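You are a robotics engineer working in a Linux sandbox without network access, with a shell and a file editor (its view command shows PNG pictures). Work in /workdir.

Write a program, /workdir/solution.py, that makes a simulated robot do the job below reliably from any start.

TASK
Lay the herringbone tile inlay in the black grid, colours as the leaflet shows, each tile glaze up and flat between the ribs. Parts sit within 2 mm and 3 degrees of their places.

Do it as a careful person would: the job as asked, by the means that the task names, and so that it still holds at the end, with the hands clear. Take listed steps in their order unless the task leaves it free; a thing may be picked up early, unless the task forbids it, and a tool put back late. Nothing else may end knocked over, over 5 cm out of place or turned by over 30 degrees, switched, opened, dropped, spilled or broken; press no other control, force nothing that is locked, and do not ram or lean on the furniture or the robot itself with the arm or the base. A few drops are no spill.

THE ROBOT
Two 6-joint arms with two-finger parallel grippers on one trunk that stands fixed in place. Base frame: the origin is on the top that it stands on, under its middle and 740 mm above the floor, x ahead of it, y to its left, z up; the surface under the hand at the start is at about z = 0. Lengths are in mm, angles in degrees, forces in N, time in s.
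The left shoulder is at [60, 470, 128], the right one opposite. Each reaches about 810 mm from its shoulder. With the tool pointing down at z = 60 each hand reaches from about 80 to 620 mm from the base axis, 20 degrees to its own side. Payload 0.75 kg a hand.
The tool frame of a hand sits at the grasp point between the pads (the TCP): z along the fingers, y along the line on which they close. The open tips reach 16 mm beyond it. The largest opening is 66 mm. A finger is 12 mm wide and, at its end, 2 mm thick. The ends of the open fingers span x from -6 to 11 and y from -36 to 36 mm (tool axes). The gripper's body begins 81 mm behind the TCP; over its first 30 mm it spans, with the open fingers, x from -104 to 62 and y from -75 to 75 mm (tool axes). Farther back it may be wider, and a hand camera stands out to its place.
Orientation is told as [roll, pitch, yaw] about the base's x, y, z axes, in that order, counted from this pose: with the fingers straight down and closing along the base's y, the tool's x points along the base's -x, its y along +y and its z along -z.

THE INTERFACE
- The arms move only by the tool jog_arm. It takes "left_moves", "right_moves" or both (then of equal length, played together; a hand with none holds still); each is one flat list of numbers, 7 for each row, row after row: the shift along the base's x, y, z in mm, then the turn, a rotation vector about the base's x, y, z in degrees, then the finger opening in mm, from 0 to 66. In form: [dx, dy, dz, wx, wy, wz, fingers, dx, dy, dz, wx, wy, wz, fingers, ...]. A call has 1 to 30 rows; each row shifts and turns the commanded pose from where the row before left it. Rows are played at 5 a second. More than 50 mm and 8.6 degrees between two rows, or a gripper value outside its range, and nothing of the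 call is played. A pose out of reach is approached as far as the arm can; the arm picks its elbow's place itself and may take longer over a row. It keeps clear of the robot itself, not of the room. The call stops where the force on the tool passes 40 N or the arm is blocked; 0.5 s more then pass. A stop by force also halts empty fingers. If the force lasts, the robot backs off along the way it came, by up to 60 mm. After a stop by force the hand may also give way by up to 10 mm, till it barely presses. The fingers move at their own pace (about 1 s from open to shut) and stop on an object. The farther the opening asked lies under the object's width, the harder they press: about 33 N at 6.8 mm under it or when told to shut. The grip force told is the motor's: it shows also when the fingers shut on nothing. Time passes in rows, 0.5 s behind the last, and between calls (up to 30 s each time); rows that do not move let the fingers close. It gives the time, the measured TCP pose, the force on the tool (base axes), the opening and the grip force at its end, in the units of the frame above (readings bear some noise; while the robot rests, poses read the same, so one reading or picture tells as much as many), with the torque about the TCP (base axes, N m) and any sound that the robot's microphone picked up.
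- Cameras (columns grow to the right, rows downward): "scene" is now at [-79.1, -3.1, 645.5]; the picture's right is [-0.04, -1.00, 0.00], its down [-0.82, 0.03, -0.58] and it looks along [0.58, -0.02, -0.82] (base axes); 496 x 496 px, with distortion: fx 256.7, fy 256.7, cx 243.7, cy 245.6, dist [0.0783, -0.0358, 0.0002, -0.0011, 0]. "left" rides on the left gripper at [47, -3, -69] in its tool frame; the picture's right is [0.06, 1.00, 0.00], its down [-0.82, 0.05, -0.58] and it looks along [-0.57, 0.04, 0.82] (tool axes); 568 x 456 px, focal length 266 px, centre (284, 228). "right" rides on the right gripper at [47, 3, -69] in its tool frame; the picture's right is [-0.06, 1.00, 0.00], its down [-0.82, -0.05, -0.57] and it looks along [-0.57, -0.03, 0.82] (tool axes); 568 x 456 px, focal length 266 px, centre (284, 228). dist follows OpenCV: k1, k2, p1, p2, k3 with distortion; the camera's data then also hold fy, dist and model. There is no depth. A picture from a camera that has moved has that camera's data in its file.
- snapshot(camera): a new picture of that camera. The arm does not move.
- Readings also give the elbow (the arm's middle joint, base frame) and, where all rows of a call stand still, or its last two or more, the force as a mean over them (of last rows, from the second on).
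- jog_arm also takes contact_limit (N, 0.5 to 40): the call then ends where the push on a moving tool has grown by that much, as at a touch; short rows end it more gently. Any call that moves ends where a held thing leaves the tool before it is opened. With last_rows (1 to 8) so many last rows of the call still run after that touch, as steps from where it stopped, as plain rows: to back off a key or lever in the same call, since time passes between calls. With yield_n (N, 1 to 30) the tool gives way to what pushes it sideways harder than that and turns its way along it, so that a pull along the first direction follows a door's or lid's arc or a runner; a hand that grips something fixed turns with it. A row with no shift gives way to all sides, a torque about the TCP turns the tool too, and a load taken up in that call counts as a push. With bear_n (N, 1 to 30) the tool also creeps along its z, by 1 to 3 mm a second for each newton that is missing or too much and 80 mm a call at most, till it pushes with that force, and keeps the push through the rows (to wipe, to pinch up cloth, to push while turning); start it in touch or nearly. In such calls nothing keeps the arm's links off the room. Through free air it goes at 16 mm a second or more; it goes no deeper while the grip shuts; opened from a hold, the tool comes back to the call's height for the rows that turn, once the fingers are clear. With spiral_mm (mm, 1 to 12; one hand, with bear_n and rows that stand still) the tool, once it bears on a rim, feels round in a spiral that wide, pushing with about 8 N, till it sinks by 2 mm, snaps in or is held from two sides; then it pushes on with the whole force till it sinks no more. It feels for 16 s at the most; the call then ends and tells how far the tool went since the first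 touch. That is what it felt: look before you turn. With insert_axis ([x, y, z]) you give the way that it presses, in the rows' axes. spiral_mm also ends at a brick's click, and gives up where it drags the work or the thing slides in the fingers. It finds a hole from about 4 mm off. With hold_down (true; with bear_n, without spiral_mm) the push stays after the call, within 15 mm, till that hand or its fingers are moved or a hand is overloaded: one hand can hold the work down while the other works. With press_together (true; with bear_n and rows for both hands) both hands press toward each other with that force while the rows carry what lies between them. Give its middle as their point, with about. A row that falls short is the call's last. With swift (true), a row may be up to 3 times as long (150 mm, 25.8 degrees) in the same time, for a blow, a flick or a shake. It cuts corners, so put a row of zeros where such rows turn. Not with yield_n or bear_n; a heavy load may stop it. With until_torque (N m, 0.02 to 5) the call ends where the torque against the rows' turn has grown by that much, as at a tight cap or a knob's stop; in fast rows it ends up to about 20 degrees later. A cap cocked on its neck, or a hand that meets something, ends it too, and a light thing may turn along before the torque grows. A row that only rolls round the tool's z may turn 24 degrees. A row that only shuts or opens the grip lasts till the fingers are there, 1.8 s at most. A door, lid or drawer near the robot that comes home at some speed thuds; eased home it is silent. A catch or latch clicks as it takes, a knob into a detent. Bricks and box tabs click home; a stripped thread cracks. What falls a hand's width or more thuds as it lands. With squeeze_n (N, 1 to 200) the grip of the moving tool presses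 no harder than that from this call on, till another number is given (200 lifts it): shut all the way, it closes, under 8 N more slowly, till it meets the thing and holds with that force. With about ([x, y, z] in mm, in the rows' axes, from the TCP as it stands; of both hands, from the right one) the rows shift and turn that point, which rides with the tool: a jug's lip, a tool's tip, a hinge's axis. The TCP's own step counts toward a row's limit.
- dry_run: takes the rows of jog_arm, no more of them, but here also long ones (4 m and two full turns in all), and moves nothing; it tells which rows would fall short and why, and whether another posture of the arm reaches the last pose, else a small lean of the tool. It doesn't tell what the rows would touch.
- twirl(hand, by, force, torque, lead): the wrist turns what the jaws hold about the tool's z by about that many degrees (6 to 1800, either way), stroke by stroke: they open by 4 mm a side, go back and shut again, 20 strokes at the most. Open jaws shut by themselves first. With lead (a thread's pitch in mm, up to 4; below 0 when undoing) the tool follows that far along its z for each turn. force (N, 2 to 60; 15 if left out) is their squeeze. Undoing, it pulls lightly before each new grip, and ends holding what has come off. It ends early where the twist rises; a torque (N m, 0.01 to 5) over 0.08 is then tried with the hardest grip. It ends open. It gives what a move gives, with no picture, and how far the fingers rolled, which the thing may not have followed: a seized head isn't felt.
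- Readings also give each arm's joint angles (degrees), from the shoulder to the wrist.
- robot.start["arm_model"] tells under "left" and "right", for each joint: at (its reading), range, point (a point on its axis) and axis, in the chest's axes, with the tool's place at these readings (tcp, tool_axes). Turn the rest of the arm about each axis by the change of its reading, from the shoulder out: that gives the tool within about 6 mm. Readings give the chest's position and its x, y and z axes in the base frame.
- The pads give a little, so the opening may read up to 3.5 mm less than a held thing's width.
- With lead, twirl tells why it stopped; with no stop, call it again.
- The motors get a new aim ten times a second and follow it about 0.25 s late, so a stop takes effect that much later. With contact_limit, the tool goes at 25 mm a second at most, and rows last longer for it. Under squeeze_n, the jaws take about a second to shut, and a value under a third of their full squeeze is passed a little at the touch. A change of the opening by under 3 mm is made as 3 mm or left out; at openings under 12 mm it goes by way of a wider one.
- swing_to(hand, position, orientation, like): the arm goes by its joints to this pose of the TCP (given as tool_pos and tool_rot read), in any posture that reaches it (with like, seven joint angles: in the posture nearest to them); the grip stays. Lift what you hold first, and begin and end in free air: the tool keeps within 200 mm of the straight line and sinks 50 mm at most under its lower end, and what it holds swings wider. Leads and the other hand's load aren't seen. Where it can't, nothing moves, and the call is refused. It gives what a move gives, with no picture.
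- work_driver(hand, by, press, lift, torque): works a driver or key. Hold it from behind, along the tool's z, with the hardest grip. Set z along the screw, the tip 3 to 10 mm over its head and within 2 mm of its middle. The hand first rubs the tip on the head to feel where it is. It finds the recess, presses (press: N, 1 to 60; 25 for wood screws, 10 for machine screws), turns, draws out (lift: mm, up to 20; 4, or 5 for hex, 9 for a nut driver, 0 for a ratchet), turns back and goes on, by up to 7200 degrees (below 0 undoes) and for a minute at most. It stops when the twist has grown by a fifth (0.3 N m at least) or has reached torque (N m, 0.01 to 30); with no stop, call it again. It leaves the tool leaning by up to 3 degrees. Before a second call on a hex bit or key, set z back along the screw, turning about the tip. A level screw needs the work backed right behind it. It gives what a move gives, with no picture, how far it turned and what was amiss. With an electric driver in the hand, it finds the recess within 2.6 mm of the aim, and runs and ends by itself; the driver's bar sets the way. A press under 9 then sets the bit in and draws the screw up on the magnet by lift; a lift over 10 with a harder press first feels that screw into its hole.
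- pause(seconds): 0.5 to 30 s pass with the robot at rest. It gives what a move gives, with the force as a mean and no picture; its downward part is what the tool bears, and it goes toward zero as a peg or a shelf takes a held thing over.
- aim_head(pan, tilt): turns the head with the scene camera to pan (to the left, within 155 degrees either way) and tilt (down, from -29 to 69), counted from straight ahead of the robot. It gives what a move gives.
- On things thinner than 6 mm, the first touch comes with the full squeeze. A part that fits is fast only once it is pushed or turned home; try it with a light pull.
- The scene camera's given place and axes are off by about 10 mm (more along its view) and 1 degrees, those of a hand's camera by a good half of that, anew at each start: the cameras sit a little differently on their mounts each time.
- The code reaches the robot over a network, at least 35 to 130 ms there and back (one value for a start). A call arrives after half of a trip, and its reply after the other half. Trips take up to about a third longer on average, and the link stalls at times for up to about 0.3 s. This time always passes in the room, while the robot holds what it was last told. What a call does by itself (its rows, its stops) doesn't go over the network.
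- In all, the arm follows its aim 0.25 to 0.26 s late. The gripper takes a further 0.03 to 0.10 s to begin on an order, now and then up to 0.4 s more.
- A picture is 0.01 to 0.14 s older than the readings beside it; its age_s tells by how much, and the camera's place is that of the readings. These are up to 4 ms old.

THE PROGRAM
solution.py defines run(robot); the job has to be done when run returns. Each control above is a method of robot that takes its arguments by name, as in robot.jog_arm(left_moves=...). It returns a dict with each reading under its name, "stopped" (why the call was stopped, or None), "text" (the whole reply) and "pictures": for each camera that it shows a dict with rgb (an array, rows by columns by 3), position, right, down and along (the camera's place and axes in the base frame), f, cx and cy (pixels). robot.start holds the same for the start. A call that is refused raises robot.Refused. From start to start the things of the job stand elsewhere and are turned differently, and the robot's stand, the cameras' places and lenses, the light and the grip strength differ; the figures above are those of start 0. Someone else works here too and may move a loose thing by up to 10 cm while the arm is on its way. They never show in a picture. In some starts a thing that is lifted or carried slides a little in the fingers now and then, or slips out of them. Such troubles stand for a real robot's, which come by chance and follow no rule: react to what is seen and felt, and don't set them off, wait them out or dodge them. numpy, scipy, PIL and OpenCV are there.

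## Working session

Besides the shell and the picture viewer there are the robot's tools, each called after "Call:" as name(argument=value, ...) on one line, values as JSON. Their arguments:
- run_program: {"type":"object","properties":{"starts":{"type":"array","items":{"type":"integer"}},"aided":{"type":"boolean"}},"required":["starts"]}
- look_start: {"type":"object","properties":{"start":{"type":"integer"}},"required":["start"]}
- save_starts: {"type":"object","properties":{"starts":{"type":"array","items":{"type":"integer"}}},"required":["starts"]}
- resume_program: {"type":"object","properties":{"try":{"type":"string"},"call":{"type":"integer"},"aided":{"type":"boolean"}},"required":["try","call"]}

Start 0 reads:
time_s: 0.0
left_tool_pos: [350.1, 41.8, 218.8]
left_tool_rot: [0.8, 0.6, -0.3]
left_force: [-0.8, -0.2, 0.5]
left_ft_torque: [0.02, -0.02, 0.02]
left_finger_gap: 65.9
left_grasp_force: 0.1
left_joint angles: [55.9, 39.5, 0.0, 31.7, 0.1, 109.9, 55.5]
left_elbow: [193.1, 273.9, 322.1]
right_tool_pos: [343.6, -237.4, 256.2]
right_tool_rot: [-0.6, 0.6, 0.2]
right_force: [-0.1, 0.4, 0.3]
right_ft_torque: [-0.01, -0.01, 0.01]
right_finger_gap: 65.9
right_grasp_force: 0.1
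right_joint angles: [39.4, 2.3, 0.0, 81.9, 0.0, 96.7, 39.1]
right_elbow: [114.8, -425.0, 424.9]
chest position: [0.0, -0.1, 128.0]
chest axes: [[1.0, 0.0, 0.0], [0.0, 1.0, 0.0], [0.0, 0.0, 1.0]]
head pan, tilt: [-2.2, 54.8]
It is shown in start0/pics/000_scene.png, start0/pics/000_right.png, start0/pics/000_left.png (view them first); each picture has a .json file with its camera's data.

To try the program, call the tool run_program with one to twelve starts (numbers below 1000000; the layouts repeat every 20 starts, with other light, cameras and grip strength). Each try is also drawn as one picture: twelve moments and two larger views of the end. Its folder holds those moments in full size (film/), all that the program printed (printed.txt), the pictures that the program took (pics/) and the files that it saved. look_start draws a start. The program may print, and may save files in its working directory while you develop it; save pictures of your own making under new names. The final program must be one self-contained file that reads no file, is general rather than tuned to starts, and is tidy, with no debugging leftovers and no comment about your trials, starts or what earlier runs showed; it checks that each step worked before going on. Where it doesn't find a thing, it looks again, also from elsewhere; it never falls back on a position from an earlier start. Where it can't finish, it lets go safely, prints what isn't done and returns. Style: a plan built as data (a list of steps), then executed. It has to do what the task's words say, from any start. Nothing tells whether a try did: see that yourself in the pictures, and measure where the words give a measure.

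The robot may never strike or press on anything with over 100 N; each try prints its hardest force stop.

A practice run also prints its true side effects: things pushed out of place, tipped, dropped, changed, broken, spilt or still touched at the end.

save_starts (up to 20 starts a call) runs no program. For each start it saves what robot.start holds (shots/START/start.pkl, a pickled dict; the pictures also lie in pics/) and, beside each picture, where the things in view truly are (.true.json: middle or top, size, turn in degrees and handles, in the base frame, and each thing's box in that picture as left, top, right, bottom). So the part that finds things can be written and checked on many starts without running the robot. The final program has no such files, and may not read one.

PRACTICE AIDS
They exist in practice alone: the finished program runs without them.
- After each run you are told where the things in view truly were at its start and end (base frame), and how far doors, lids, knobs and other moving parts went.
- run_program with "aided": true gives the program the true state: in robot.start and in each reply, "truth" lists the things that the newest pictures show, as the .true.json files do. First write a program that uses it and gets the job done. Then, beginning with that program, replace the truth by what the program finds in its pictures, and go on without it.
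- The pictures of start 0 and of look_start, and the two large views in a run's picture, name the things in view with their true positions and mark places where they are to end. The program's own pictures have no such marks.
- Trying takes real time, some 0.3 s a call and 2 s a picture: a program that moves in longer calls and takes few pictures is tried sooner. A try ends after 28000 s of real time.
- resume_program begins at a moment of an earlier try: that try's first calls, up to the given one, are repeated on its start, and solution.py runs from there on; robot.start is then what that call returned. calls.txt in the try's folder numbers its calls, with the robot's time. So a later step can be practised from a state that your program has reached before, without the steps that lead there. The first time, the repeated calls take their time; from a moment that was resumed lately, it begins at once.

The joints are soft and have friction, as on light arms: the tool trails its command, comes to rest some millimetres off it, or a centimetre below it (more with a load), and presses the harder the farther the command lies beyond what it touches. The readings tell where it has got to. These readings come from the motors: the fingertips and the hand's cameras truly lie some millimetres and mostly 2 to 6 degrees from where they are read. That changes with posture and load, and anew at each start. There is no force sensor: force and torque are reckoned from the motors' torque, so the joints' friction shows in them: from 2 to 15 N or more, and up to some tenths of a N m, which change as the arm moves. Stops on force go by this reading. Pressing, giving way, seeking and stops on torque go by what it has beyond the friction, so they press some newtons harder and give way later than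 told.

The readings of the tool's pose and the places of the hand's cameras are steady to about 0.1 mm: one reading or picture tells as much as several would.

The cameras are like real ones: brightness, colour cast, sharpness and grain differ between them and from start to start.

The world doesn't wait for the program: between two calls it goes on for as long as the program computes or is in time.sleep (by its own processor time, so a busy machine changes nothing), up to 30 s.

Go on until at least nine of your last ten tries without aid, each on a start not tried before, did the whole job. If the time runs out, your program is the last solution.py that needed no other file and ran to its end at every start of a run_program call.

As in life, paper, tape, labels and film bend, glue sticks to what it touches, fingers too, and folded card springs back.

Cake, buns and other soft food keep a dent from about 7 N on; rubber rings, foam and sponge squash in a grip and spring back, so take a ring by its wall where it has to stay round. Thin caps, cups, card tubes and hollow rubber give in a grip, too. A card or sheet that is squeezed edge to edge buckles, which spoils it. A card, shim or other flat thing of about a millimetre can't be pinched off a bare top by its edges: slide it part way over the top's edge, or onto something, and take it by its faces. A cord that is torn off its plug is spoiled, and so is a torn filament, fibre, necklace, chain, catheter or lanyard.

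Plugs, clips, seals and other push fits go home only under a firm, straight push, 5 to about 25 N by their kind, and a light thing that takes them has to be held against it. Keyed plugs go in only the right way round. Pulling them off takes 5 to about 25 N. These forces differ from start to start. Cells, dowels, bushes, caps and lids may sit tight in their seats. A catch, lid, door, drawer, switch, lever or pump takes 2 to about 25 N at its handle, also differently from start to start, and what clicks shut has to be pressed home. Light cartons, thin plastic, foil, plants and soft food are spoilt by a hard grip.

```bash
cd /workdir && ls -laR . | head -50 && cat start0/pics/*.json; nproc; free -g; python3 -V
```

```text
.:
total 16
drwxr-xr-x  4 agent agent 4096 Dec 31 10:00 .
drwxr-xr-x 22 root  root  4096 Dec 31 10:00 ..
drwxr-xr-x  2 agent agent 4096 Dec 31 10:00 pics
drwxr-xr-x  3 agent agent 4096 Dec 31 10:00 start0

./pics:
total 8
drwxr-xr-x 2 agent agent 4096 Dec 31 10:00 .
drwxr-xr-x 4 agent agent 4096 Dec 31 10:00 ..

./start0:
total 12
drwxr-xr-x 3 agent agent 4096 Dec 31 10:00 .
drwxr-xr-x 4 agent agent 4096 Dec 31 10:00 ..
drwxr-xr-x 2 agent agent 4096 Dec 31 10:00 pics

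./start0/pics:
total 1028
drwxr-xr-x 2 agent agent   4096 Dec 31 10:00 .
drwxr-xr-x 3 agent agent   4096 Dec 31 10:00 ..
-rw-r--r-- 1 agent agent    193 Jan  1  1970 000_left.json
-rw-r--r-- 1 agent agent 360875 Jan  1  1970 000_left.png
-rw-r--r-- 1 agent agent    197 Jan  1  1970 000_right.json
-rw-r--r-- 1 agent agent 327871 Jan  1  1970 000_right.png
-rw-r--r-- 1 agent agent    273 Jan  1  1970 000_scene.json
-rw-r--r-- 1 agent agent 335754 Jan  1  1970 000_scene.png
{"position": [304.3, 38.3, 286.1], "right": [-0.0552, 0.9984, 0.0133], "down": [0.8233, 0.0379, 0.5664], "along": [0.5649, 0.0423, -0.824], "f": 266.4, "cx": 284.0, "cy": 228.0, "age_s": 0.034}{"position": [297.8, -235.2, 324.0], "right": [0.0556, 0.9983, -0.0123], "down": [0.8238, -0.039, 0.5656], "along": [0.5641, -0.0416, -0.8246], "f": 266.4, "cx": 284.0, "cy": 228.0, "age_s": 0.033}{"position": [-79.1, -3.1, 645.5], "right": [-0.0376, -0.9993, 0.0], "down": [-0.8169, 0.0308, -0.5759], "along": [0.5755, -0.0217, -0.8175], "f": 256.7, "cx": 243.7, "cy": 245.6, "fy": 256.7, "dist": [0.0783, -0.0358, 0.0002, -0.0011, 0], "model": "radial", "age_s": 0.05}2
               total        used        free      shared  buff/cache   available
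Mem:               3           0           3           0           0           3
Swap:              0           0           0
Python 3.13.15
```

View /workdir/start0/pics/000_scene.png

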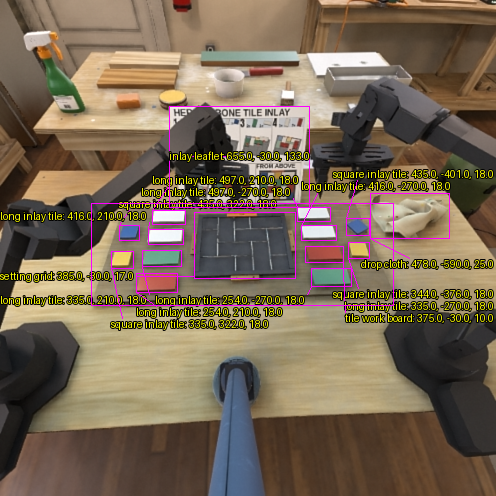

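View /workdir/start0/pics/000_right.png

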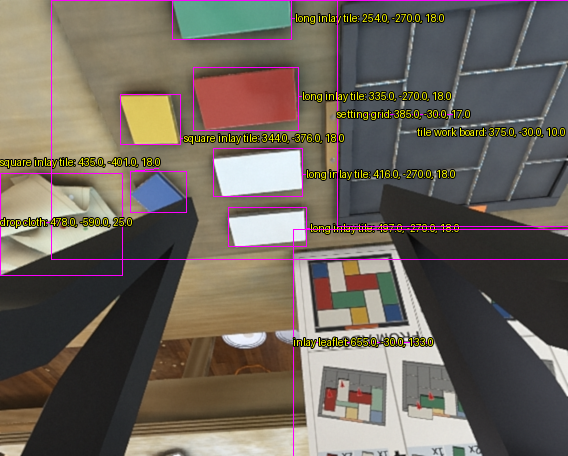

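View /workdir/start0/pics/000_left.png

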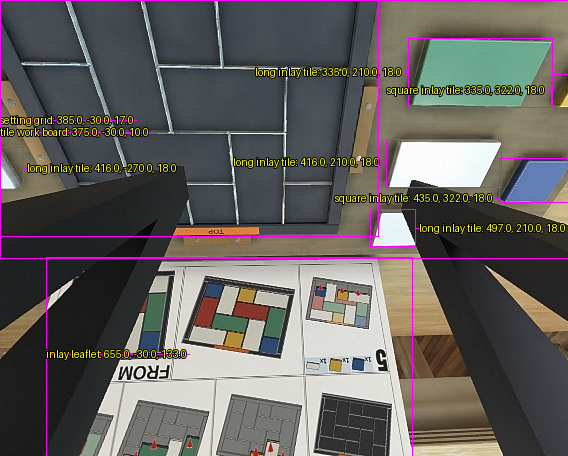

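Call:
save_starts(starts=[0,1,2,3,4,5,6,7,8,9,10,11,12,13,14,15,16,17,18,19])

```text
shots/0: start.pkl, pics/000_scene.true.json, pics/000_right.true.json, pics/000_left.true.json
shots/1: start.pkl, pics/000_scene.true.json, pics/000_right.true.json, pics/000_left.true.json
shots/2: start.pkl, pics/000_scene.true.json, pics/000_right.true.json, pics/000_left.true.json
shots/3: start.pkl, pics/000_scene.true.json, pics/000_right.true.json, pics/000_left.true.json
shots/4: start.pkl, pics/000_scene.true.json, pics/000_right.true.json, pics/000_left.true.json
shots/5: start.pkl, pics/000_scene.true.json, pics/000_right.true.json, pics/000_left.true.json
shots/6: start.pkl, pics/000_scene.true.json, pics/000_right.true.json, pics/000_left.true.json
shots/7: start.pkl, pics/000_scene.true.json, pics/000_right.true.json, pics/000_left.true.json
shots/8: start.pkl, pics/000_scene.true.json, pics/000_right.true.json, pics/000_left.true.json
shots/9: start.pkl, pics/000_scene.true.json, pics/000_right.true.json, pics/000_left.true.json
shots/10: start.pkl, pics/000_scene.true.json, pics/000_right.true.json, pics/000_left.true.json
shots/11: start.pkl, pics/000_scene.true.json, pics/000_right.true.json, pics/000_left.true.json
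shots/12: start.pkl, pics/000_scene.true.json, pics/000_right.true.json, pics/000_left.true.json
shots/13: start.pkl, pics/000_scene.true.json, pics/000_right.true.json, pics/000_left.true.json
shots/14: start.pkl, pics/000_scene.true.json, pics/000_right.true.json, pics/000_left.true.json
shots/15: start.pkl, pics/000_scene.true.json, pics/000_right.true.json, pics/000_left.true.json
shots/16: start.pkl, pics/000_scene.true.json, pics/000_right.true.json, pics/000_left.true.json
shots/17: start.pkl, pics/000_scene.true.json, pics/000_right.true.json, pics/000_left.true.json
shots/18: start.pkl, pics/000_scene.true.json, pics/000_right.true.json, pics/000_left.true.json
shots/19: start.pkl, pics/000_scene.true.json, pics/000_right.true.json, pics/000_left.true.json
```

```bash
cd /workdir && ls -R shots/0 && cat shots/0/pics/000_scene.true.json && python3 -c "
import pickle
s=pickle.load(open('shots/0/start.pkl','rb'))
for k,v in s.items():
    if k=='pictures':
        for c,p in v.items(): print(c,{a:(b if a!='rgb' else (b.shape,b.dtype)) for a,b in p.items()})
    else: print(k,':',v)
"
```

```text
shots/0:
pics
start.pkl

shots/0/pics:
000_left.json
000_left.png
000_left.true.json
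000_right.json
000_right.png
000_right.true.json
000_scene.json
000_scene.png
000_scene.true.json
{"time_s": 0.0, "things": [{"name": "square inlay tile", "centre": [435.0, 322.0, 18.0], "size": [49.0, 49.0, 11.0], "yaw": -90.0, "tilt": 0, "foot_top_z": [12.0, 23.0], "box": [119, 225, 139, 240]}, {"name": "long inlay tile", "centre": [416.0, 210.0, 18.0], "size": [101.0, 49.0, 11.0], "yaw": -90.0, "tilt": 0, "foot_top_z": [12.0, 23.0], "box": [148, 229, 183, 244]}, {"name": "square inlay tile", "centre": [344.0, -376.0, 18.0], "size": [49.0, 49.0, 11.0], "yaw": -5.0, "tilt": 0, "foot_top_z": [12.0, 23.0], "box": [348, 242, 369, 258]}, {"name": "long inlay tile", "centre": [497.0, -270.0, 18.0], "size": [101.0, 49.0, 11.0], "yaw": -90.0, "tilt": 0, "foot_top_z": [12.0, 23.0], "box": [297, 207, 330, 221]}, {"name": "long inlay tile", "centre": [254.0, -270.0, 18.0], "size": [101.0, 49.0, 11.0], "yaw": -90.0, "tilt": 0, "foot_top_z": [12.0, 23.0], "box": [311, 268, 351, 286]}, {"name": "long inlay tile", "centre": [335.0, 210.0, 18.0], "size": [101.0, 49.0, 11.0], "yaw": -90.0, "tilt": 0, "foot_top_z": [12.0, 23.0], "box": [142, 250, 181, 266]}, {"name": "long inlay tile", "centre": [335.0, -270.0, 18.0], "size": [101.0, 49.0, 11.0], "yaw": -90.0, "tilt": 0, "foot_top_z": [12.0, 23.0], "box": [305, 246, 343, 262]}, {"name": "long inlay tile", "centre": [254.0, 210.0, 18.0], "size": [101.0, 49.0, 11.0], "yaw": -90.0, "tilt": 0, "foot_top_z": [12.0, 23.0], "box": [136, 273, 177, 292]}, {"name": "long inlay tile", "centre": [497.0, 210.0, 18.0], "size": [101.0, 49.0, 11.0], "yaw": -90.0, "tilt": 0, "foot_top_z": [12.0, 23.0], "box": [152, 210, 185, 224]}, {"name": "long inlay tile", "centre": [416.0, -270.0, 18.0], "size": [101.0, 49.0, 11.0], "yaw": -90.0, "tilt": 0, "foot_top_z":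 [12.0, 23.0], "box": [301, 225, 336, 240]}, {"name": "square inlay tile", "centre": [335.0, 322.0, 18.0], "size": [49.0, 49.0, 11.0], "yaw": -90.0, "tilt": 0, "foot_top_z": [12.0, 23.0], "box": [111, 251, 133, 268]}, {"name": "square inlay tile", "centre": [435.0, -401.0, 18.0], "size": [49.0, 49.0, 11.0], "yaw": 119.0, "tilt": 0, "foot_top_z": [12.0, 23.0], "box": [346, 218, 369, 235]}, {"name": "setting grid", "centre": [385.0, -30.0, 17.0], "size": [288.0, 236.0, 10.0], "yaw": -90.0, "tilt": 0, "foot_top_z": [12.0, 22.0], "box": [194, 212, 295, 278]}, {"name": "tile work board", "centre": [375.0, -30.0, 10.0], "size": [800.0, 340.0, 20.0], "yaw": -90.0, "tilt": 0, "foot_top_z": [0.0, 20.0], "box": [91, 203, 393, 305]}, {"name": "inlay leaflet", "centre": [655.0, -30.0, 133.0], "size": [420.0, 193.0, 265.0], "yaw": -90.0, "tilt": 0, "foot_top_z": [0.0, 265.0], "box": [169, 106, 309, 207]}, {"name": "drop cloth", "centre": [478.0, -590.0, 25.0], "corners": [[415.0, -483.0, 16.0], [493.0, -716.0, 1.0], [543.0, -713.0, 20.0], [545.0, -482.0, 31.0]], "top_z": 86.0, "own_corners": [[558.0, -687.0, 7.0], [511.0, -593.0, 1.0], [560.0, -512.0, 40.0], [396.0, -586.0, 3.0]], "lies_open": 0.16, "box": [370, 193, 449, 238]}]}stopped : None
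text : time_s: 0.0
left_tool_pos: [350.1, 41.8, 218.8]
left_tool_rot: [0.8, 0.6, -0.3]
left_force: [-0.8, -0.2, 0.5]
left_ft_torque: [0.02, -0.02, 0.02]
left_finger_gap: 65.9
left_grasp_force: 0.1
left_joint angles: [55.9, 39.5, 0.0, 31.7, 0.1, 109.9, 55.5]
left_elbow: [193.1, 273.9, 322.1]
right_tool_pos: [343.6, -237.4, 256.2]
right_tool_rot: [-0.6, 0.6, 0.2]
right_force: [-0.1, 0.4, 0.3]
right_ft_torque: [-0.01, -0.01, 0.01]
right_finger_gap: 65.9
right_grasp_force: 0.1
right_joint angles: [39.4, 2.3, 0.0, 81.9, 0.0, 96.7, 39.1]
right_elbow: [114.8, -425.0, 424.9]
chest position: [0.0, -0.1, 128.0]
chest axes: [[1.0, 0.0, 0.0], [0.0, 1.0, 0.0], [0.0, 0.0, 1.0]]
head pan, tilt: [-2.2, 54.8]
time_s : 0.0
left_tool_pos : [350.1, 41.8, 218.8]
left_tool_rot : [0.8, 0.6, -0.3]
left_force : [-0.8, -0.2, 0.5]
left_ft_torque : [0.02, -0.02, 0.02]
left_finger_gap : 65.9
left_grasp_force : 0.1
left_joint angles : [55.9, 39.5, 0.0, 31.7, 0.1, 109.9, 55.5]
left_elbow : [193.1, 273.9, 322.1]
right_tool_pos : [343.6, -237.4, 256.2]
right_tool_rot : [-0.6, 0.6, 0.2]
right_force : [-0.1, 0.4, 0.3]
right_ft_torque : [-0.01, -0.01, 0.01]
right_finger_gap : 65.9
right_grasp_force : 0.1
right_joint angles : [39.4, 2.3, 0.0, 81.9, 0.0, 96.7, 39.1]
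right_elbow : [114.8, -425.0, 424.9]
chest position : [0.0, -0.1, 128.0]
chest axes : [[1.0, 0.0, 0.0], [0.0, 1.0, 0.0], [0.0, 0.0, 1.0]]
head pan, tilt : [-2.2, 54.8]
scene {'position': array([-79.1,  -3.1, 645.5]), 'right': array([-0.0376, -0.9993,  0.    ]), 'down': array([-0.8169,  0.0308, -0.5759]), 'along': array([ 0.5755, -0.0217, -0.8175]), 'f': 256.7, 'cx': 243.7, 'cy': 245.6, 'fy': 256.7, 'dist': array([ 0.0783, -0.0358,  0.0002, -0.0011,  0.    ]), 'model': 'radial', 'age_s': 0.05, 'rgb': ((496, 496, 3), dtype('uint8'))}
right {'position': array([ 297.8, -235.2,  324. ]), 'right': array([ 0.0556,  0.9983, -0.0123]), 'down': array([ 0.8238, -0.039 ,  0.5656]), 'along': array([ 0.5641, -0.0416, -0.8246]), 'f': 266.4, 'cx': 284.0, 'cy': 228.0, 'age_s': 0.033, 'rgb': ((456, 568, 3), dtype('uint8'))}
left {'position': array([304.3,  38.3, 286.1]), 'right': array([-0.0552,  0.9984,  0.0133]), 'down': array([0.8233, 0.0379, 0.5664]), 'along': array([ 0.5649,  0.0423, -0.824 ]), 'f': 266.4, 'cx': 284.0, 'cy': 228.0, 'age_s': 0.034, 'rgb': ((456, 568, 3), dtype('uint8'))}
arm_model : {'left': {'at': [55.86, 39.49, 0.01, 31.67, 0.06, 109.9, 55.54], 'range': [[-175.0, 175.0], [-104.0, 70.0], [0.0, 0.0], [2.0, 178.0], [-175.0, 175.0], [-105.0, 126.0], [-175.0, 175.0]], 'point': [[60.0, 470.0, -48.0], [60.0, 470.0, 0.0], [60.0, 470.0, 0.0], [192.9, 274.1, 193.7], [299.1, 117.4, 258.3], [352.2, 39.1, 290.5], [351.0, 40.6, 185.8]], 'axis': [[0.0, 0.0, -1.0], [0.8277, 0.5612, 0.0], [0.0, 0.0, 0.0], [0.8277, 0.5612, 0.0], [-0.5312, 0.7833, -0.3229], [0.8278, 0.561, -0.0009], [0.0112, -0.0149, 0.9998]], 'slides': [False, False, False, False, False, False, False], 'tcp': [350.1, 42.0, 90.8], 'tool_axes': [[-0.9999, 0.005, 0.0105], [0.0051, 0.9999, 0.0148], [-0.0104, 0.0149, -0.9998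]]}, 'right': {'at': [39.36, 2.29, 0.0, 81.87, -0.01, 96.72, 39.14], 'range': [[-175.0, 175.0], [-104.0, 70.0], [0.0, 0.0], [2.0, 178.0], [-175.0, 175.0], [-105.0, 126.0], [-175.0, 175.0]], 'point': [[60.0, -470.0, -48.0], [60.0, -470.0, 0.0], [60.0, -470.0, 0.0], [115.3, -424.7, 297.4], [269.1, -298.5, 317.8], [346.0, -235.4, 327.9], [344.8, -236.4, 223.2]], 'axis': [[0.0, 0.0, 1.0], [-0.6342, 0.7732, 0.0], [0.0, 0.0, 0.0], [-0.6342, 0.7732, 0.0], [0.7692, 0.6309, 0.1017], [-0.6342, 0.7732, -0.0001], [-0.0118, -0.0099, -0.9999]], 'slides': [False, False, False, False, False, False, False], 'tcp': [343.7, -237.4, 128.2], 'tool_axes': [[-0.9999, -0.003, 0.0111], [-0.0032, 0.9999, -0.0099], [-0.011, -0.0099, -0.9999]]}}
```

```bash
cd /workdir && mkdir -p dev && cat > dev/ov.py <<'E'
import pickle, json, numpy as np, cv2
ims=[]
for i in range(20):
    s=pickle.load(open(f'shots/{i}/start.pkl','rb'))
    t=json.load(open(f'shots/{i}/pics/000_scene.true.json'))
    print('==',i,s['left_tool_pos'],s['left_tool_rot'],s['right_tool_pos'],s['right_tool_rot'],s['head pan, tilt'],s['chest position'],s['pictures']['scene']['position'],s['pictures']['scene']['f'],s['pictures']['scene']['rgb'].shape,s['pictures']['left']['f'],s['pictures']['left']['rgb'].shape, s['arm_model']['left']['point'][0])
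    L=[]
    for th in t['things']:
        if 'tile' in th['name'] and 'board' not in th['name']:
            L.append((th['name'][0],*[int(v) for v in th['centre']],int(th['yaw']),th['tilt']))
            sz=th['size']
        else: print('   ',th['name'],th['centre'],th.get('size'),th.get('yaw'))
    print('   ',sz,len(L),' '.join(str(x).replace(' ','') for x in sorted(L)))
    ims.append(s['pictures']['scene']['rgb'])
for k in range(0,20,6):
    sub=[cv2.resize(im[60:360,30:470],None,fx=1.8,fy=1.8,interpolation=cv2.INTER_CUBIC) for im in ims[k:k+6]]
    while len(sub)<6: sub.append(sub[0]*0)
    m=np.vstack([np.hstack(sub[j:j+2]) for j in (0,2,4)])
    cv2.imwrite(f'dev/ov{k}.png',m[...,::-1])
E
python3 dev/ov.py
```

```text
== 0 [350.1, 41.8, 218.8] [0.8, 0.6, -0.3] [343.6, -237.4, 256.2] [-0.6, 0.6, 0.2] [-2.2, 54.8] [0.0, -0.1, 128.0] [-79.1  -3.1 645.5] 256.7 (496, 496, 3) 266.4 (456, 568, 3) [60.0, 470.0, -48.0]
    setting grid [385.0, -30.0, 17.0] [288.0, 236.0, 10.0] -90.0
    tile work board [375.0, -30.0, 10.0] [800.0, 340.0, 20.0] -90.0
    inlay leaflet [655.0, -30.0, 133.0] [420.0, 193.0, 265.0] -90.0
    drop cloth [478.0, -590.0, 25.0] None None
    [49.0, 49.0, 11.0] 12 ('l',254,-270,18,-90,0) ('l',254,210,18,-90,0) ('l',335,-270,18,-90,0) ('l',335,210,18,-90,0) ('l',416,-270,18,-90,0) ('l',416,210,18,-90,0) ('l',497,-270,18,-90,0) ('l',497,210,18,-90,0) ('s',335,322,18,-90,0) ('s',344,-376,18,-5,0) ('s',435,-401,18,119,0) ('s',435,322,18,-90,0)
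== 1 [351.1, 32.5, 219.2] [0.8, 0.5, -0.3] [338.1, -293.3, 251.1] [-0.4, 0.6, 0.2] [-2.0, 45.6] [0.0, 0.1, 128.0] [-68.7  -3.2 659.3] 241.8 (496, 496, 3) 266.4 (456, 568, 3) [60.0, 470.0, -48.0]
    setting grid [385.0, -30.0, 17.0] [288.0, 236.0, 10.0] -90.0
    tile work board [375.0, -30.0, 10.0] [800.0, 340.0, 20.0] -90.0
    inlay leaflet [662.0, -31.0, 133.0] [420.0, 193.0, 265.0] -90.0
    drop cloth [478.0, -590.0, 25.0] None None
    [49.0, 49.0, 11.0] 12 ('l',254,-270,18,-90,0) ('l',254,210,18,-90,0) ('l',335,-270,18,-90,0) ('l',335,210,18,-90,0) ('l',416,-270,18,-90,0) ('l',416,210,18,-90,0) ('l',497,-270,18,-90,0) ('l',497,210,18,-90,0) ('s',335,322,18,-90,0) ('s',336,-398,18,-90,0) ('s',435,322,18,-90,0) ('s',441,-396,18,31,0)
== 2 [288.4, 1.5, 219.1] [0.9, 0.4, -0.3] [289.0, -302.9, 342.7] [-0.4, 0.5, 0.1] [-6.0, 50.1] [0.0, -0.0, 127.9] [-73.9  -9.1 652.4] 245.0 (496, 496, 3) 266.4 (456, 568, 3) [60.0, 470.0, -48.0]
    setting grid [385.0, -80.0, 17.0] [288.0, 236.0, 10.0] -90.0
    tile work board [375.0, -80.0, 10.0] [800.0, 340.0, 20.0] -90.0
    inlay leaflet [657.0, -100.0, 133.0] [420.0, 193.0, 265.0] -90.0
    [49.0, 49.0, 11.0] 12 ('l',254,160,18,-90,0) ('l',267,-332,18,89,0) ('l',335,-320,18,-90,0) ('l',335,160,18,-90,0) ('l',416,-320,18,-90,0) ('l',416,160,18,-90,0) ('l',497,-320,18,-90,0) ('l',497,160,18,-90,0) ('s',335,-432,18,-90,0) ('s',335,272,18,-90,0) ('s',428,260,18,79,0) ('s',446,-454,18,51,0)
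== 3 [330.9, 120.8, 219.9] [0.7, 0.6, -0.3] [309.8, -168.8, 272.4] [-0.5, 0.5, 0.4] [0.8, 53.7] [-0.3, 0.2, 128.0] [-77.7   1.1 647.1] 251.3 (496, 496, 3) 266.4 (456, 568, 3) [60.0, 470.0, -48.0]
    setting grid [385.0, 20.0, 17.0] [288.0, 236.0, 10.0] -90.0
    tile work board [375.0, 20.0, 10.0] [800.0, 340.0, 20.0] -90.0
    inlay leaflet [657.0, 27.0, 133.0] [420.0, 193.0, 265.0] -90.0
    [49.0, 49.0, 11.0] 12 ('l',234,252,18,17,0) ('l',254,-220,18,-90,0) ('l',333,-208,18,81,0) ('l',337,250,18,-102,0) ('l',413,-204,18,84,0) ('l',416,260,18,-90,0) ('l',497,-220,18,-90,0) ('l',497,260,18,-90,0) ('s',330,358,18,94,0) ('s',335,-332,18,-90,0) ('s',435,-332,18,-90,0) ('s',435,372,18,-90,0)
== 4 [343.9, 77.7, 219.2] [0.8, 0.5, -0.3] [287.7, -205.3, 316.7] [-0.6, 0.5, 0.0] [4.6, 61.7] [0.1, -0.1, 128.2] [-88.3   5.8 636.3] 234.4 (496, 496, 3) 266.4 (456, 568, 3) [60.0, 470.0, -48.0]
    setting grid [385.0, 20.0, 17.0] [288.0, 236.0, 10.0] -90.0
    tile work board [375.0, 20.0, 10.0] [800.0, 340.0, 20.0] -90.0
    inlay leaflet [665.0, 60.0, 133.0] [420.0, 193.0, 265.0] -90.0
    [49.0, 49.0, 11.0] 12 ('l',254,-220,18,-90,0) ('l',254,260,18,-90,0) ('l',335,-220,18,-90,0) ('l',335,260,18,-90,0) ('l',416,-220,18,-90,0) ('l',416,260,18,-90,0) ('l',497,-220,18,-90,0) ('l',509,266,18,-89,0) ('s',320,381,18,-67,0) ('s',347,-311,18,-93,0) ('s',435,-332,18,-90,0) ('s',435,372,18,-90,0)
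== 5 [288.0, 4.6, 218.6] [0.9, 0.5, -0.3] [291.6, -394.4, 314.3] [-0.1, 0.7, 0.1] [-11.7, 54.4] [-0.1, -0.1, 127.9] [-80.2 -16.5 646.1] 238.1 (496, 496, 3) 266.4 (456, 568, 3) [60.0, 470.0, -48.0]
    setting grid [385.0, -130.0, 17.0] [288.0, 236.0, 10.0] -90.0
    tile work board [375.0, -130.0, 10.0] [800.0, 340.0, 20.0] -90.0
    inlay leaflet [655.0, -130.0, 133.0] [420.0, 193.0, 265.0] -90.0
    [49.0, 49.0, 11.0] 12 ('l',254,-370,18,-90,0) ('l',254,110,18,-90,0) ('l',335,-370,18,-90,0) ('l',335,110,18,-90,0) ('l',416,-370,18,-90,0) ('l',416,110,18,-90,0) ('l',497,-370,18,-90,0) ('l',497,110,18,-90,0) ('s',335,222,18,-90,0) ('s',345,-502,18,119,0) ('s',435,-482,18,-90,0) ('s',435,222,18,-90,0)
== 6 [340.4, 89.4, 219.5] [0.8, 0.6, -0.3] [350.0, -226.6, 221.0] [-0.6, 0.6, 0.2] [-2.2, 64.5] [0.0, -0.0, 128.1] [-92.2  -2.5 633. ] 236.1 (496, 496, 3) 266.4 (456, 568, 3) [60.0, 470.0, -48.0]
    setting grid [385.0, -30.0, 17.0] [288.0, 236.0, 10.0] -90.0
    tile work board [375.0, -30.0, 10.0] [800.0, 340.0, 20.0] -90.0
    inlay leaflet [655.0, -30.0, 133.0] [420.0, 193.0, 265.0] -90.0
    drop cloth [478.0, -590.0, 25.0] None None
    [49.0, 49.0, 11.0] 12 ('l',254,-270,18,-90,0) ('l',254,210,18,-90,0) ('l',335,-270,18,-90,0) ('l',335,210,18,-90,0) ('l',416,-270,18,-90,0) ('l',416,210,18,-90,0) ('l',497,-270,18,-90,0) ('l',508,230,18,75,0) ('s',335,-382,18,-90,0) ('s',335,322,18,-90,0) ('s',440,334,18,171,0) ('s',455,-380,18,79,0)
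== 7 [287.4, 17.8, 219.0] [0.9, 0.5, -0.3] [433.7, -338.0, 220.5] [-0.3, 0.6, 0.2] [-0.7, 50.6] [-0.0, 0.0, 127.9] [-74.   -1.1 651.7] 227.9 (496, 496, 3) 266.4 (456, 568, 3) [60.0, 470.0, -48.0]
    setting grid [385.0, -30.0, 17.0] [288.0, 236.0, 10.0] -90.0
    tile work board [375.0, -30.0, 10.0] [800.0, 340.0, 20.0] -90.0
    drop cloth [479.0, -589.0, 25.0] None None
    inlay leaflet [659.0, -5.0, 133.0] [420.0, 193.0, 265.0] -90.0
    [49.0, 49.0, 11.0] 12 ('l',254,-270,18,-90,0) ('l',254,210,18,-90,0) ('l',335,-270,18,-90,0) ('l',335,210,18,-90,0) ('l',416,-270,18,-90,0) ('l',416,210,18,-90,0) ('l',497,210,18,-90,0) ('l',500,-283,18,-104,0) ('s',335,322,18,-90,0) ('s',350,-393,18,158,0) ('s',435,-382,18,-90,0) ('s',435,322,18,-90,0)
== 8 [347.9, 57.1, 218.9] [0.7, 0.5, -0.3] [295.1, -194.3, 274.4] [-0.5, 0.5, 0.3] [3.1, 58.7] [-0.1, -0.2, 128.2] [-84.2   4.1 640.2] 228.0 (496, 496, 3) 266.4 (456, 568, 3) [60.0, 470.0, -48.0]
    setting grid [335.0, 20.0, 17.0] [288.0, 236.0, 10.0] -90.0
    tile work board [325.0, 20.0, 10.0] [800.0, 340.0, 20.0] -90.0
    inlay leaflet [605.0, 20.0, 133.0] [420.0, 193.0, 265.0] -90.0
    drop cloth [429.0, -539.0, 25.0] None None
    [49.0, 49.0, 11.0] 12 ('l',193,-233,18,118,0) ('l',204,260,18,-90,0) ('l',285,-220,18,-90,0) ('l',285,260,18,-90,0) ('l',366,-220,18,-90,0) ('l',366,260,18,-90,0) ('l',446,246,18,-115,0) ('l',447,-220,18,-90,0) ('s',276,-346,18,162,0) ('s',285,372,18,-90,0) ('s',385,-332,18,-90,0) ('s',385,372,18,-90,0)
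== 9 [287.1, 22.6, 219.0] [0.9, 0.4, -0.3] [328.3, -258.5, 256.2] [-0.5, 0.6, 0.2] [-1.2, 60.0] [0.0, 0.2, 128.0] [-85.8  -1.6 638.5] 239.0 (496, 496, 3) 266.4 (456, 568, 3) [60.0, 470.0, -48.0]
    setting grid [385.0, -30.0, 17.0] [288.0, 236.0, 10.0] -90.0
    tile work board [375.0, -30.0, 10.0] [800.0, 340.0, 20.0] -90.0
    inlay leaflet [659.0, -58.0, 133.0] [420.0, 193.0, 265.0] -91.0
    drop cloth [478.0, -590.0, 25.0] None None
    [49.0, 49.0, 11.0] 12 ('l',236,229,18,-107,0) ('l',254,-270,18,-90,0) ('l',335,-270,18,-90,0) ('l',335,210,18,-90,0) ('l',416,-270,18,-90,0) ('l',416,210,18,-90,0) ('l',497,-270,18,-90,0) ('l',512,239,18,99,0) ('s',335,-382,18,-90,0) ('s',335,322,18,-90,0) ('s',435,322,18,-90,0) ('s',452,-374,18,-118,0)
== 10 [342.5, 83.5, 254.5] [0.7, 0.5, -0.3] [271.3, -227.2, 318.6] [-0.6, 0.5, 0.2] [-7.5, 50.0] [-0.2, -0.0, 127.9] [-74.  -11.4 652.6] 227.0 (496, 496, 3) 266.4 (456, 568, 3) [60.0, 470.0, -48.0]
    setting grid [385.0, -30.0, 17.0] [288.0, 236.0, 10.0] -90.0
    tile work board [375.0, -30.0, 10.0] [800.0, 340.0, 20.0] -90.0
    inlay leaflet [655.0, -30.0, 133.0] [420.0, 193.0, 265.0] -90.0
    [49.0, 49.0, 11.0] 12 ('l',236,-255,18,135,0) ('l',254,210,18,-90,0) ('l',335,-270,18,-90,0) ('l',335,210,18,-90,0) ('l',416,-270,18,-90,0) ('l',416,210,18,-90,0) ('l',497,-270,18,-90,0) ('l',497,210,18,-90,0) ('s',335,-382,18,-90,0) ('s',335,322,18,-90,0) ('s',435,-382,18,-90,0) ('s',435,322,18,-90,0)
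== 11 [344.2, 75.4, 219.1] [0.8, 0.6, -0.3] [297.4, -190.3, 292.0] [-0.6, 0.5, 0.2] [-3.8, 61.2] [-0.1, 0.0, 128.2] [-87.5  -4.8 637. ] 251.9 (496, 496, 3) 266.4 (456, 568, 3) [60.0, 470.0, -48.0]
    setting grid [385.0, -30.0, 17.0] [288.0, 236.0, 10.0] -90.0
    tile work board [375.0, -30.0, 10.0] [800.0, 340.0, 20.0] -90.0
    inlay leaflet [660.0, -89.0, 133.0] [420.0, 193.0, 265.0] -91.0
    [49.0, 49.0, 11.0] 12 ('l',254,-270,18,-90,0) ('l',254,210,18,-90,0) ('l',335,-270,18,-90,0) ('l',335,210,18,-90,0) ('l',416,-270,18,-90,0) ('l',416,210,18,-90,0) ('l',497,-270,18,-90,0) ('l',497,210,18,-90,0) ('s',335,-382,18,-90,0) ('s',335,322,18,-90,0) ('s',435,322,18,-90,0) ('s',447,-389,18,28,0)
== 12 [351.3, 34.7, 218.8] [0.9, 0.5, -0.2] [398.3, -340.3, 259.0] [-0.3, 0.7, 0.1] [-3.8, 63.4] [0.2, -0.0, 128.0] [-90.7  -4.6 634.3] 231.6 (496, 496, 3) 266.4 (456, 568, 3) [60.0, 470.0, -48.0]
    setting grid [385.0, -30.0, 17.0] [288.0, 236.0, 10.0] -90.0
    tile work board [375.0, -30.0, 10.0] [800.0, 340.0, 20.0] -90.0
    inlay leaflet [655.0, -30.0, 133.0] [420.0, 193.0, 265.0] -90.0
    drop cloth [478.0, -590.0, 25.0] None None
    [49.0, 49.0, 11.0] 12 ('l',236,-286,18,-173,0) ('l',254,210,18,-90,0) ('l',335,-270,18,-90,0) ('l',335,210,18,-90,0) ('l',416,-270,18,-90,0) ('l',416,210,18,-90,0) ('l',497,-270,18,-90,0) ('l',497,210,18,-90,0) ('s',335,-382,18,-90,0) ('s',335,322,18,-90,0) ('s',435,-382,18,-90,0) ('s',435,322,18,-90,0)
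== 13 [287.3, 20.4, 218.7] [0.9, 0.4, -0.3] [363.5, -313.8, 272.1] [-0.3, 0.8, 0.1] [-4.8, 58.4] [0.0, 0.0, 127.9] [-84.   -6.4 640.5] 236.0 (496, 496, 3) 266.4 (456, 568, 3) [60.0, 470.0, -48.0]
    setting grid [385.0, -80.0, 17.0] [288.0, 236.0, 10.0] -90.0
    tile work board [375.0, -80.0, 10.0] [800.0, 340.0, 20.0] -90.0
    inlay leaflet [661.0, -87.0, 133.0] [420.0, 193.0, 265.0] -90.0
    drop cloth [479.0, -639.0, 25.0] None None
    [49.0, 49.0, 11.0] 12 ('l',239,-316,18,89,0) ('l',254,160,18,-90,0) ('l',335,-320,18,-90,0) ('l',335,160,18,-90,0) ('l',416,-320,18,-90,0) ('l',416,160,18,-90,0) ('l',497,-320,18,-90,0) ('l',497,160,18,-90,0) ('s',320,263,18,-47,0) ('s',334,-414,18,72,0) ('s',435,-432,18,-90,0) ('s',435,272,18,-90,0)
== 14 [349.3, 46.9, 218.7] [0.8, 0.6, -0.3] [272.0, -226.7, 313.4] [-0.6, 0.4, 0.1] [-4.6, 62.2] [0.2, 0.0, 128.0] [-89.1  -5.7 635.7] 238.9 (496, 496, 3) 266.4 (456, 568, 3) [60.0, 470.0, -48.0]
    setting grid [385.0, -30.0, 17.0] [288.0, 236.0, 10.0] -90.0
    tile work board [375.0, -30.0, 10.0] [800.0, 340.0, 20.0] -90.0
    inlay leaflet [655.0, -30.0, 133.0] [420.0, 193.0, 265.0] -90.0
    [49.0, 49.0, 11.0] 12 ('l',254,-270,18,-90,0) ('l',254,210,18,-90,0) ('l',333,-250,18,95,0) ('l',335,210,18,-90,0) ('l',416,210,18,-90,0) ('l',426,-290,18,-80,0) ('l',497,-270,18,-90,0) ('l',497,210,18,-90,0) ('s',335,-382,18,-90,0) ('s',335,322,18,-90,0) ('s',440,341,18,-22,0) ('s',443,-398,18,-91,0)
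== 15 [287.4, 28.0, 258.2] [0.8, 0.5, -0.3] [366.8, -253.2, 220.6] [-0.5, 0.7, 0.2] [-4.9, 57.7] [-0.2, 0.0, 128.1] [-83.1  -6.6 641.5] 225.9 (496, 496, 3) 266.4 (456, 568, 3) [60.0, 470.0, -48.0]
    setting grid [385.0, -30.0, 17.0] [288.0, 236.0, 10.0] -90.0
    tile work board [375.0, -30.0, 10.0] [800.0, 340.0, 20.0] -90.0
    inlay leaflet [661.0, -39.0, 133.0] [420.0, 193.0, 265.0] -89.0
    drop cloth [478.0, -590.0, 25.0] None None
    [49.0, 49.0, 11.0] 12 ('l',243,-253,18,113,0) ('l',254,210,18,-90,0) ('l',335,-270,18,-90,0) ('l',335,210,18,-90,0) ('l',416,-270,18,-90,0) ('l',416,210,18,-90,0) ('l',497,-270,18,-90,0) ('l',497,210,18,-90,0) ('s',324,304,18,-179,0) ('s',335,-382,18,-90,0) ('s',433,-360,18,-99,0) ('s',435,322,18,-90,0)
== 16 [349.3, 43.2, 218.3] [0.9, 0.6, -0.4] [348.3, -318.6, 296.0] [-0.4, 0.7, 0.0] [-4.0, 52.6] [-0.0, 0.0, 128.1] [-76.6  -5.8 648.6] 228.2 (496, 496, 3) 266.4 (456, 568, 3) [60.0, 470.0, -48.0]
    setting grid [385.0, -30.0, 17.0] [288.0, 236.0, 10.0] -90.0
    tile work board [375.0, -30.0, 10.0] [800.0, 340.0, 20.0] -90.0
    inlay leaflet [660.0, -54.0, 133.0] [420.0, 193.0, 265.0] -89.0
    drop cloth [478.0, -590.0, 25.0] None None
    [49.0, 49.0, 11.0] 12 ('l',243,197,18,-47,0) ('l',254,-270,18,-90,0) ('l',335,-270,18,-90,0) ('l',335,210,18,-90,0) ('l',416,-270,18,-90,0) ('l',416,210,18,-90,0) ('l',497,-270,18,-90,0) ('l',517,239,18,-153,0) ('s',315,332,18,-114,0) ('s',331,-396,18,75,0) ('s',435,-382,18,-90,0) ('s',435,322,18,-90,0)
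== 17 [348.7, 54.2, 219.2] [0.8, 0.5, -0.2] [311.0, -166.6, 253.9] [-0.7, 0.5, 0.2] [2.2, 57.6] [0.2, 0.0, 127.9] [-82.6   3.  641.6] 227.1 (496, 496, 3) 266.4 (456, 568, 3) [60.0, 470.0, -48.0]
    setting grid [335.0, 20.0, 17.0] [288.0, 236.0, 10.0] -90.0
    tile work board [325.0, 20.0, 10.0] [800.0, 340.0, 20.0] -90.0
    inlay leaflet [605.0, 20.0, 133.0] [420.0, 193.0, 265.0] -90.0
    [49.0, 49.0, 11.0] 12 ('l',204,-220,18,-90,0) ('l',204,260,18,-90,0) ('l',285,-220,18,-90,0) ('l',285,260,18,-90,0) ('l',366,-220,18,-90,0) ('l',366,260,18,-90,0) ('l',450,-239,18,87,0) ('l',461,298,18,94,0) ('s',285,-332,18,-90,0) ('s',285,372,18,-90,0) ('s',385,372,18,-90,0) ('s',394,-348,18,125,0)
== 18 [346.8, 61.8, 218.9] [0.8, 0.5, -0.3] [311.8, -279.4, 321.7] [-0.6, 0.6, 0.0] [0.3, 63.7] [0.0, 0.1, 128.0] [-9.100e+01  4.000e-01  6.339e+02] 225.8 (496, 496, 3) 266.4 (456, 568, 3) [60.0, 470.0, -48.0]
    setting grid [385.0, -30.0, 17.0] [288.0, 236.0, 10.0] -90.0
    tile work board [375.0, -30.0, 10.0] [800.0, 340.0, 20.0] -90.0
    inlay leaflet [662.0, -45.0, 133.0] [420.0, 193.0, 265.0] -90.0
    [49.0, 49.0, 11.0] 12 ('l',254,-270,18,-90,0) ('l',254,210,18,-90,0) ('l',335,-270,18,-90,0) ('l',335,210,18,-90,0) ('l',416,-270,18,-90,0) ('l',416,210,18,-90,0) ('l',497,-270,18,-90,0) ('l',497,210,18,-90,0) ('s',335,-382,18,-90,0) ('s',335,322,18,-90,0) ('s',417,328,18,139,0) ('s',427,-401,18,173,0)
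== 19 [349.0, 50.8, 219.1] [0.8, 0.6, -0.2] [310.8, -280.1, 320.2] [-0.5, 0.5, 0.2] [-2.4, 50.3] [0.1, 0.0, 128.0] [-73.7  -3.7 652.1] 250.9 (496, 496, 3) 266.4 (456, 568, 3) [60.0, 470.0, -48.0]
    setting grid [385.0, -30.0, 17.0] [288.0, 236.0, 10.0] -90.0
    tile work board [375.0, -30.0, 10.0] [800.0, 340.0, 20.0] -90.0
    inlay leaflet [659.0, -18.0, 133.0] [420.0, 193.0, 265.0] -91.0
    [49.0, 49.0, 11.0] 12 ('l',254,-270,18,-90,0) ('l',254,210,18,-90,0) ('l',335,-270,18,-90,0) ('l',335,210,18,-90,0) ('l',416,-270,18,-90,0) ('l',416,210,18,-90,0) ('l',497,-270,18,-90,0) ('l',504,244,18,96,0) ('s',318,335,18,-6,0) ('s',353,-399,18,-179,0) ('s',435,-382,18,-90,0) ('s',435,322,18,-90,0)
```

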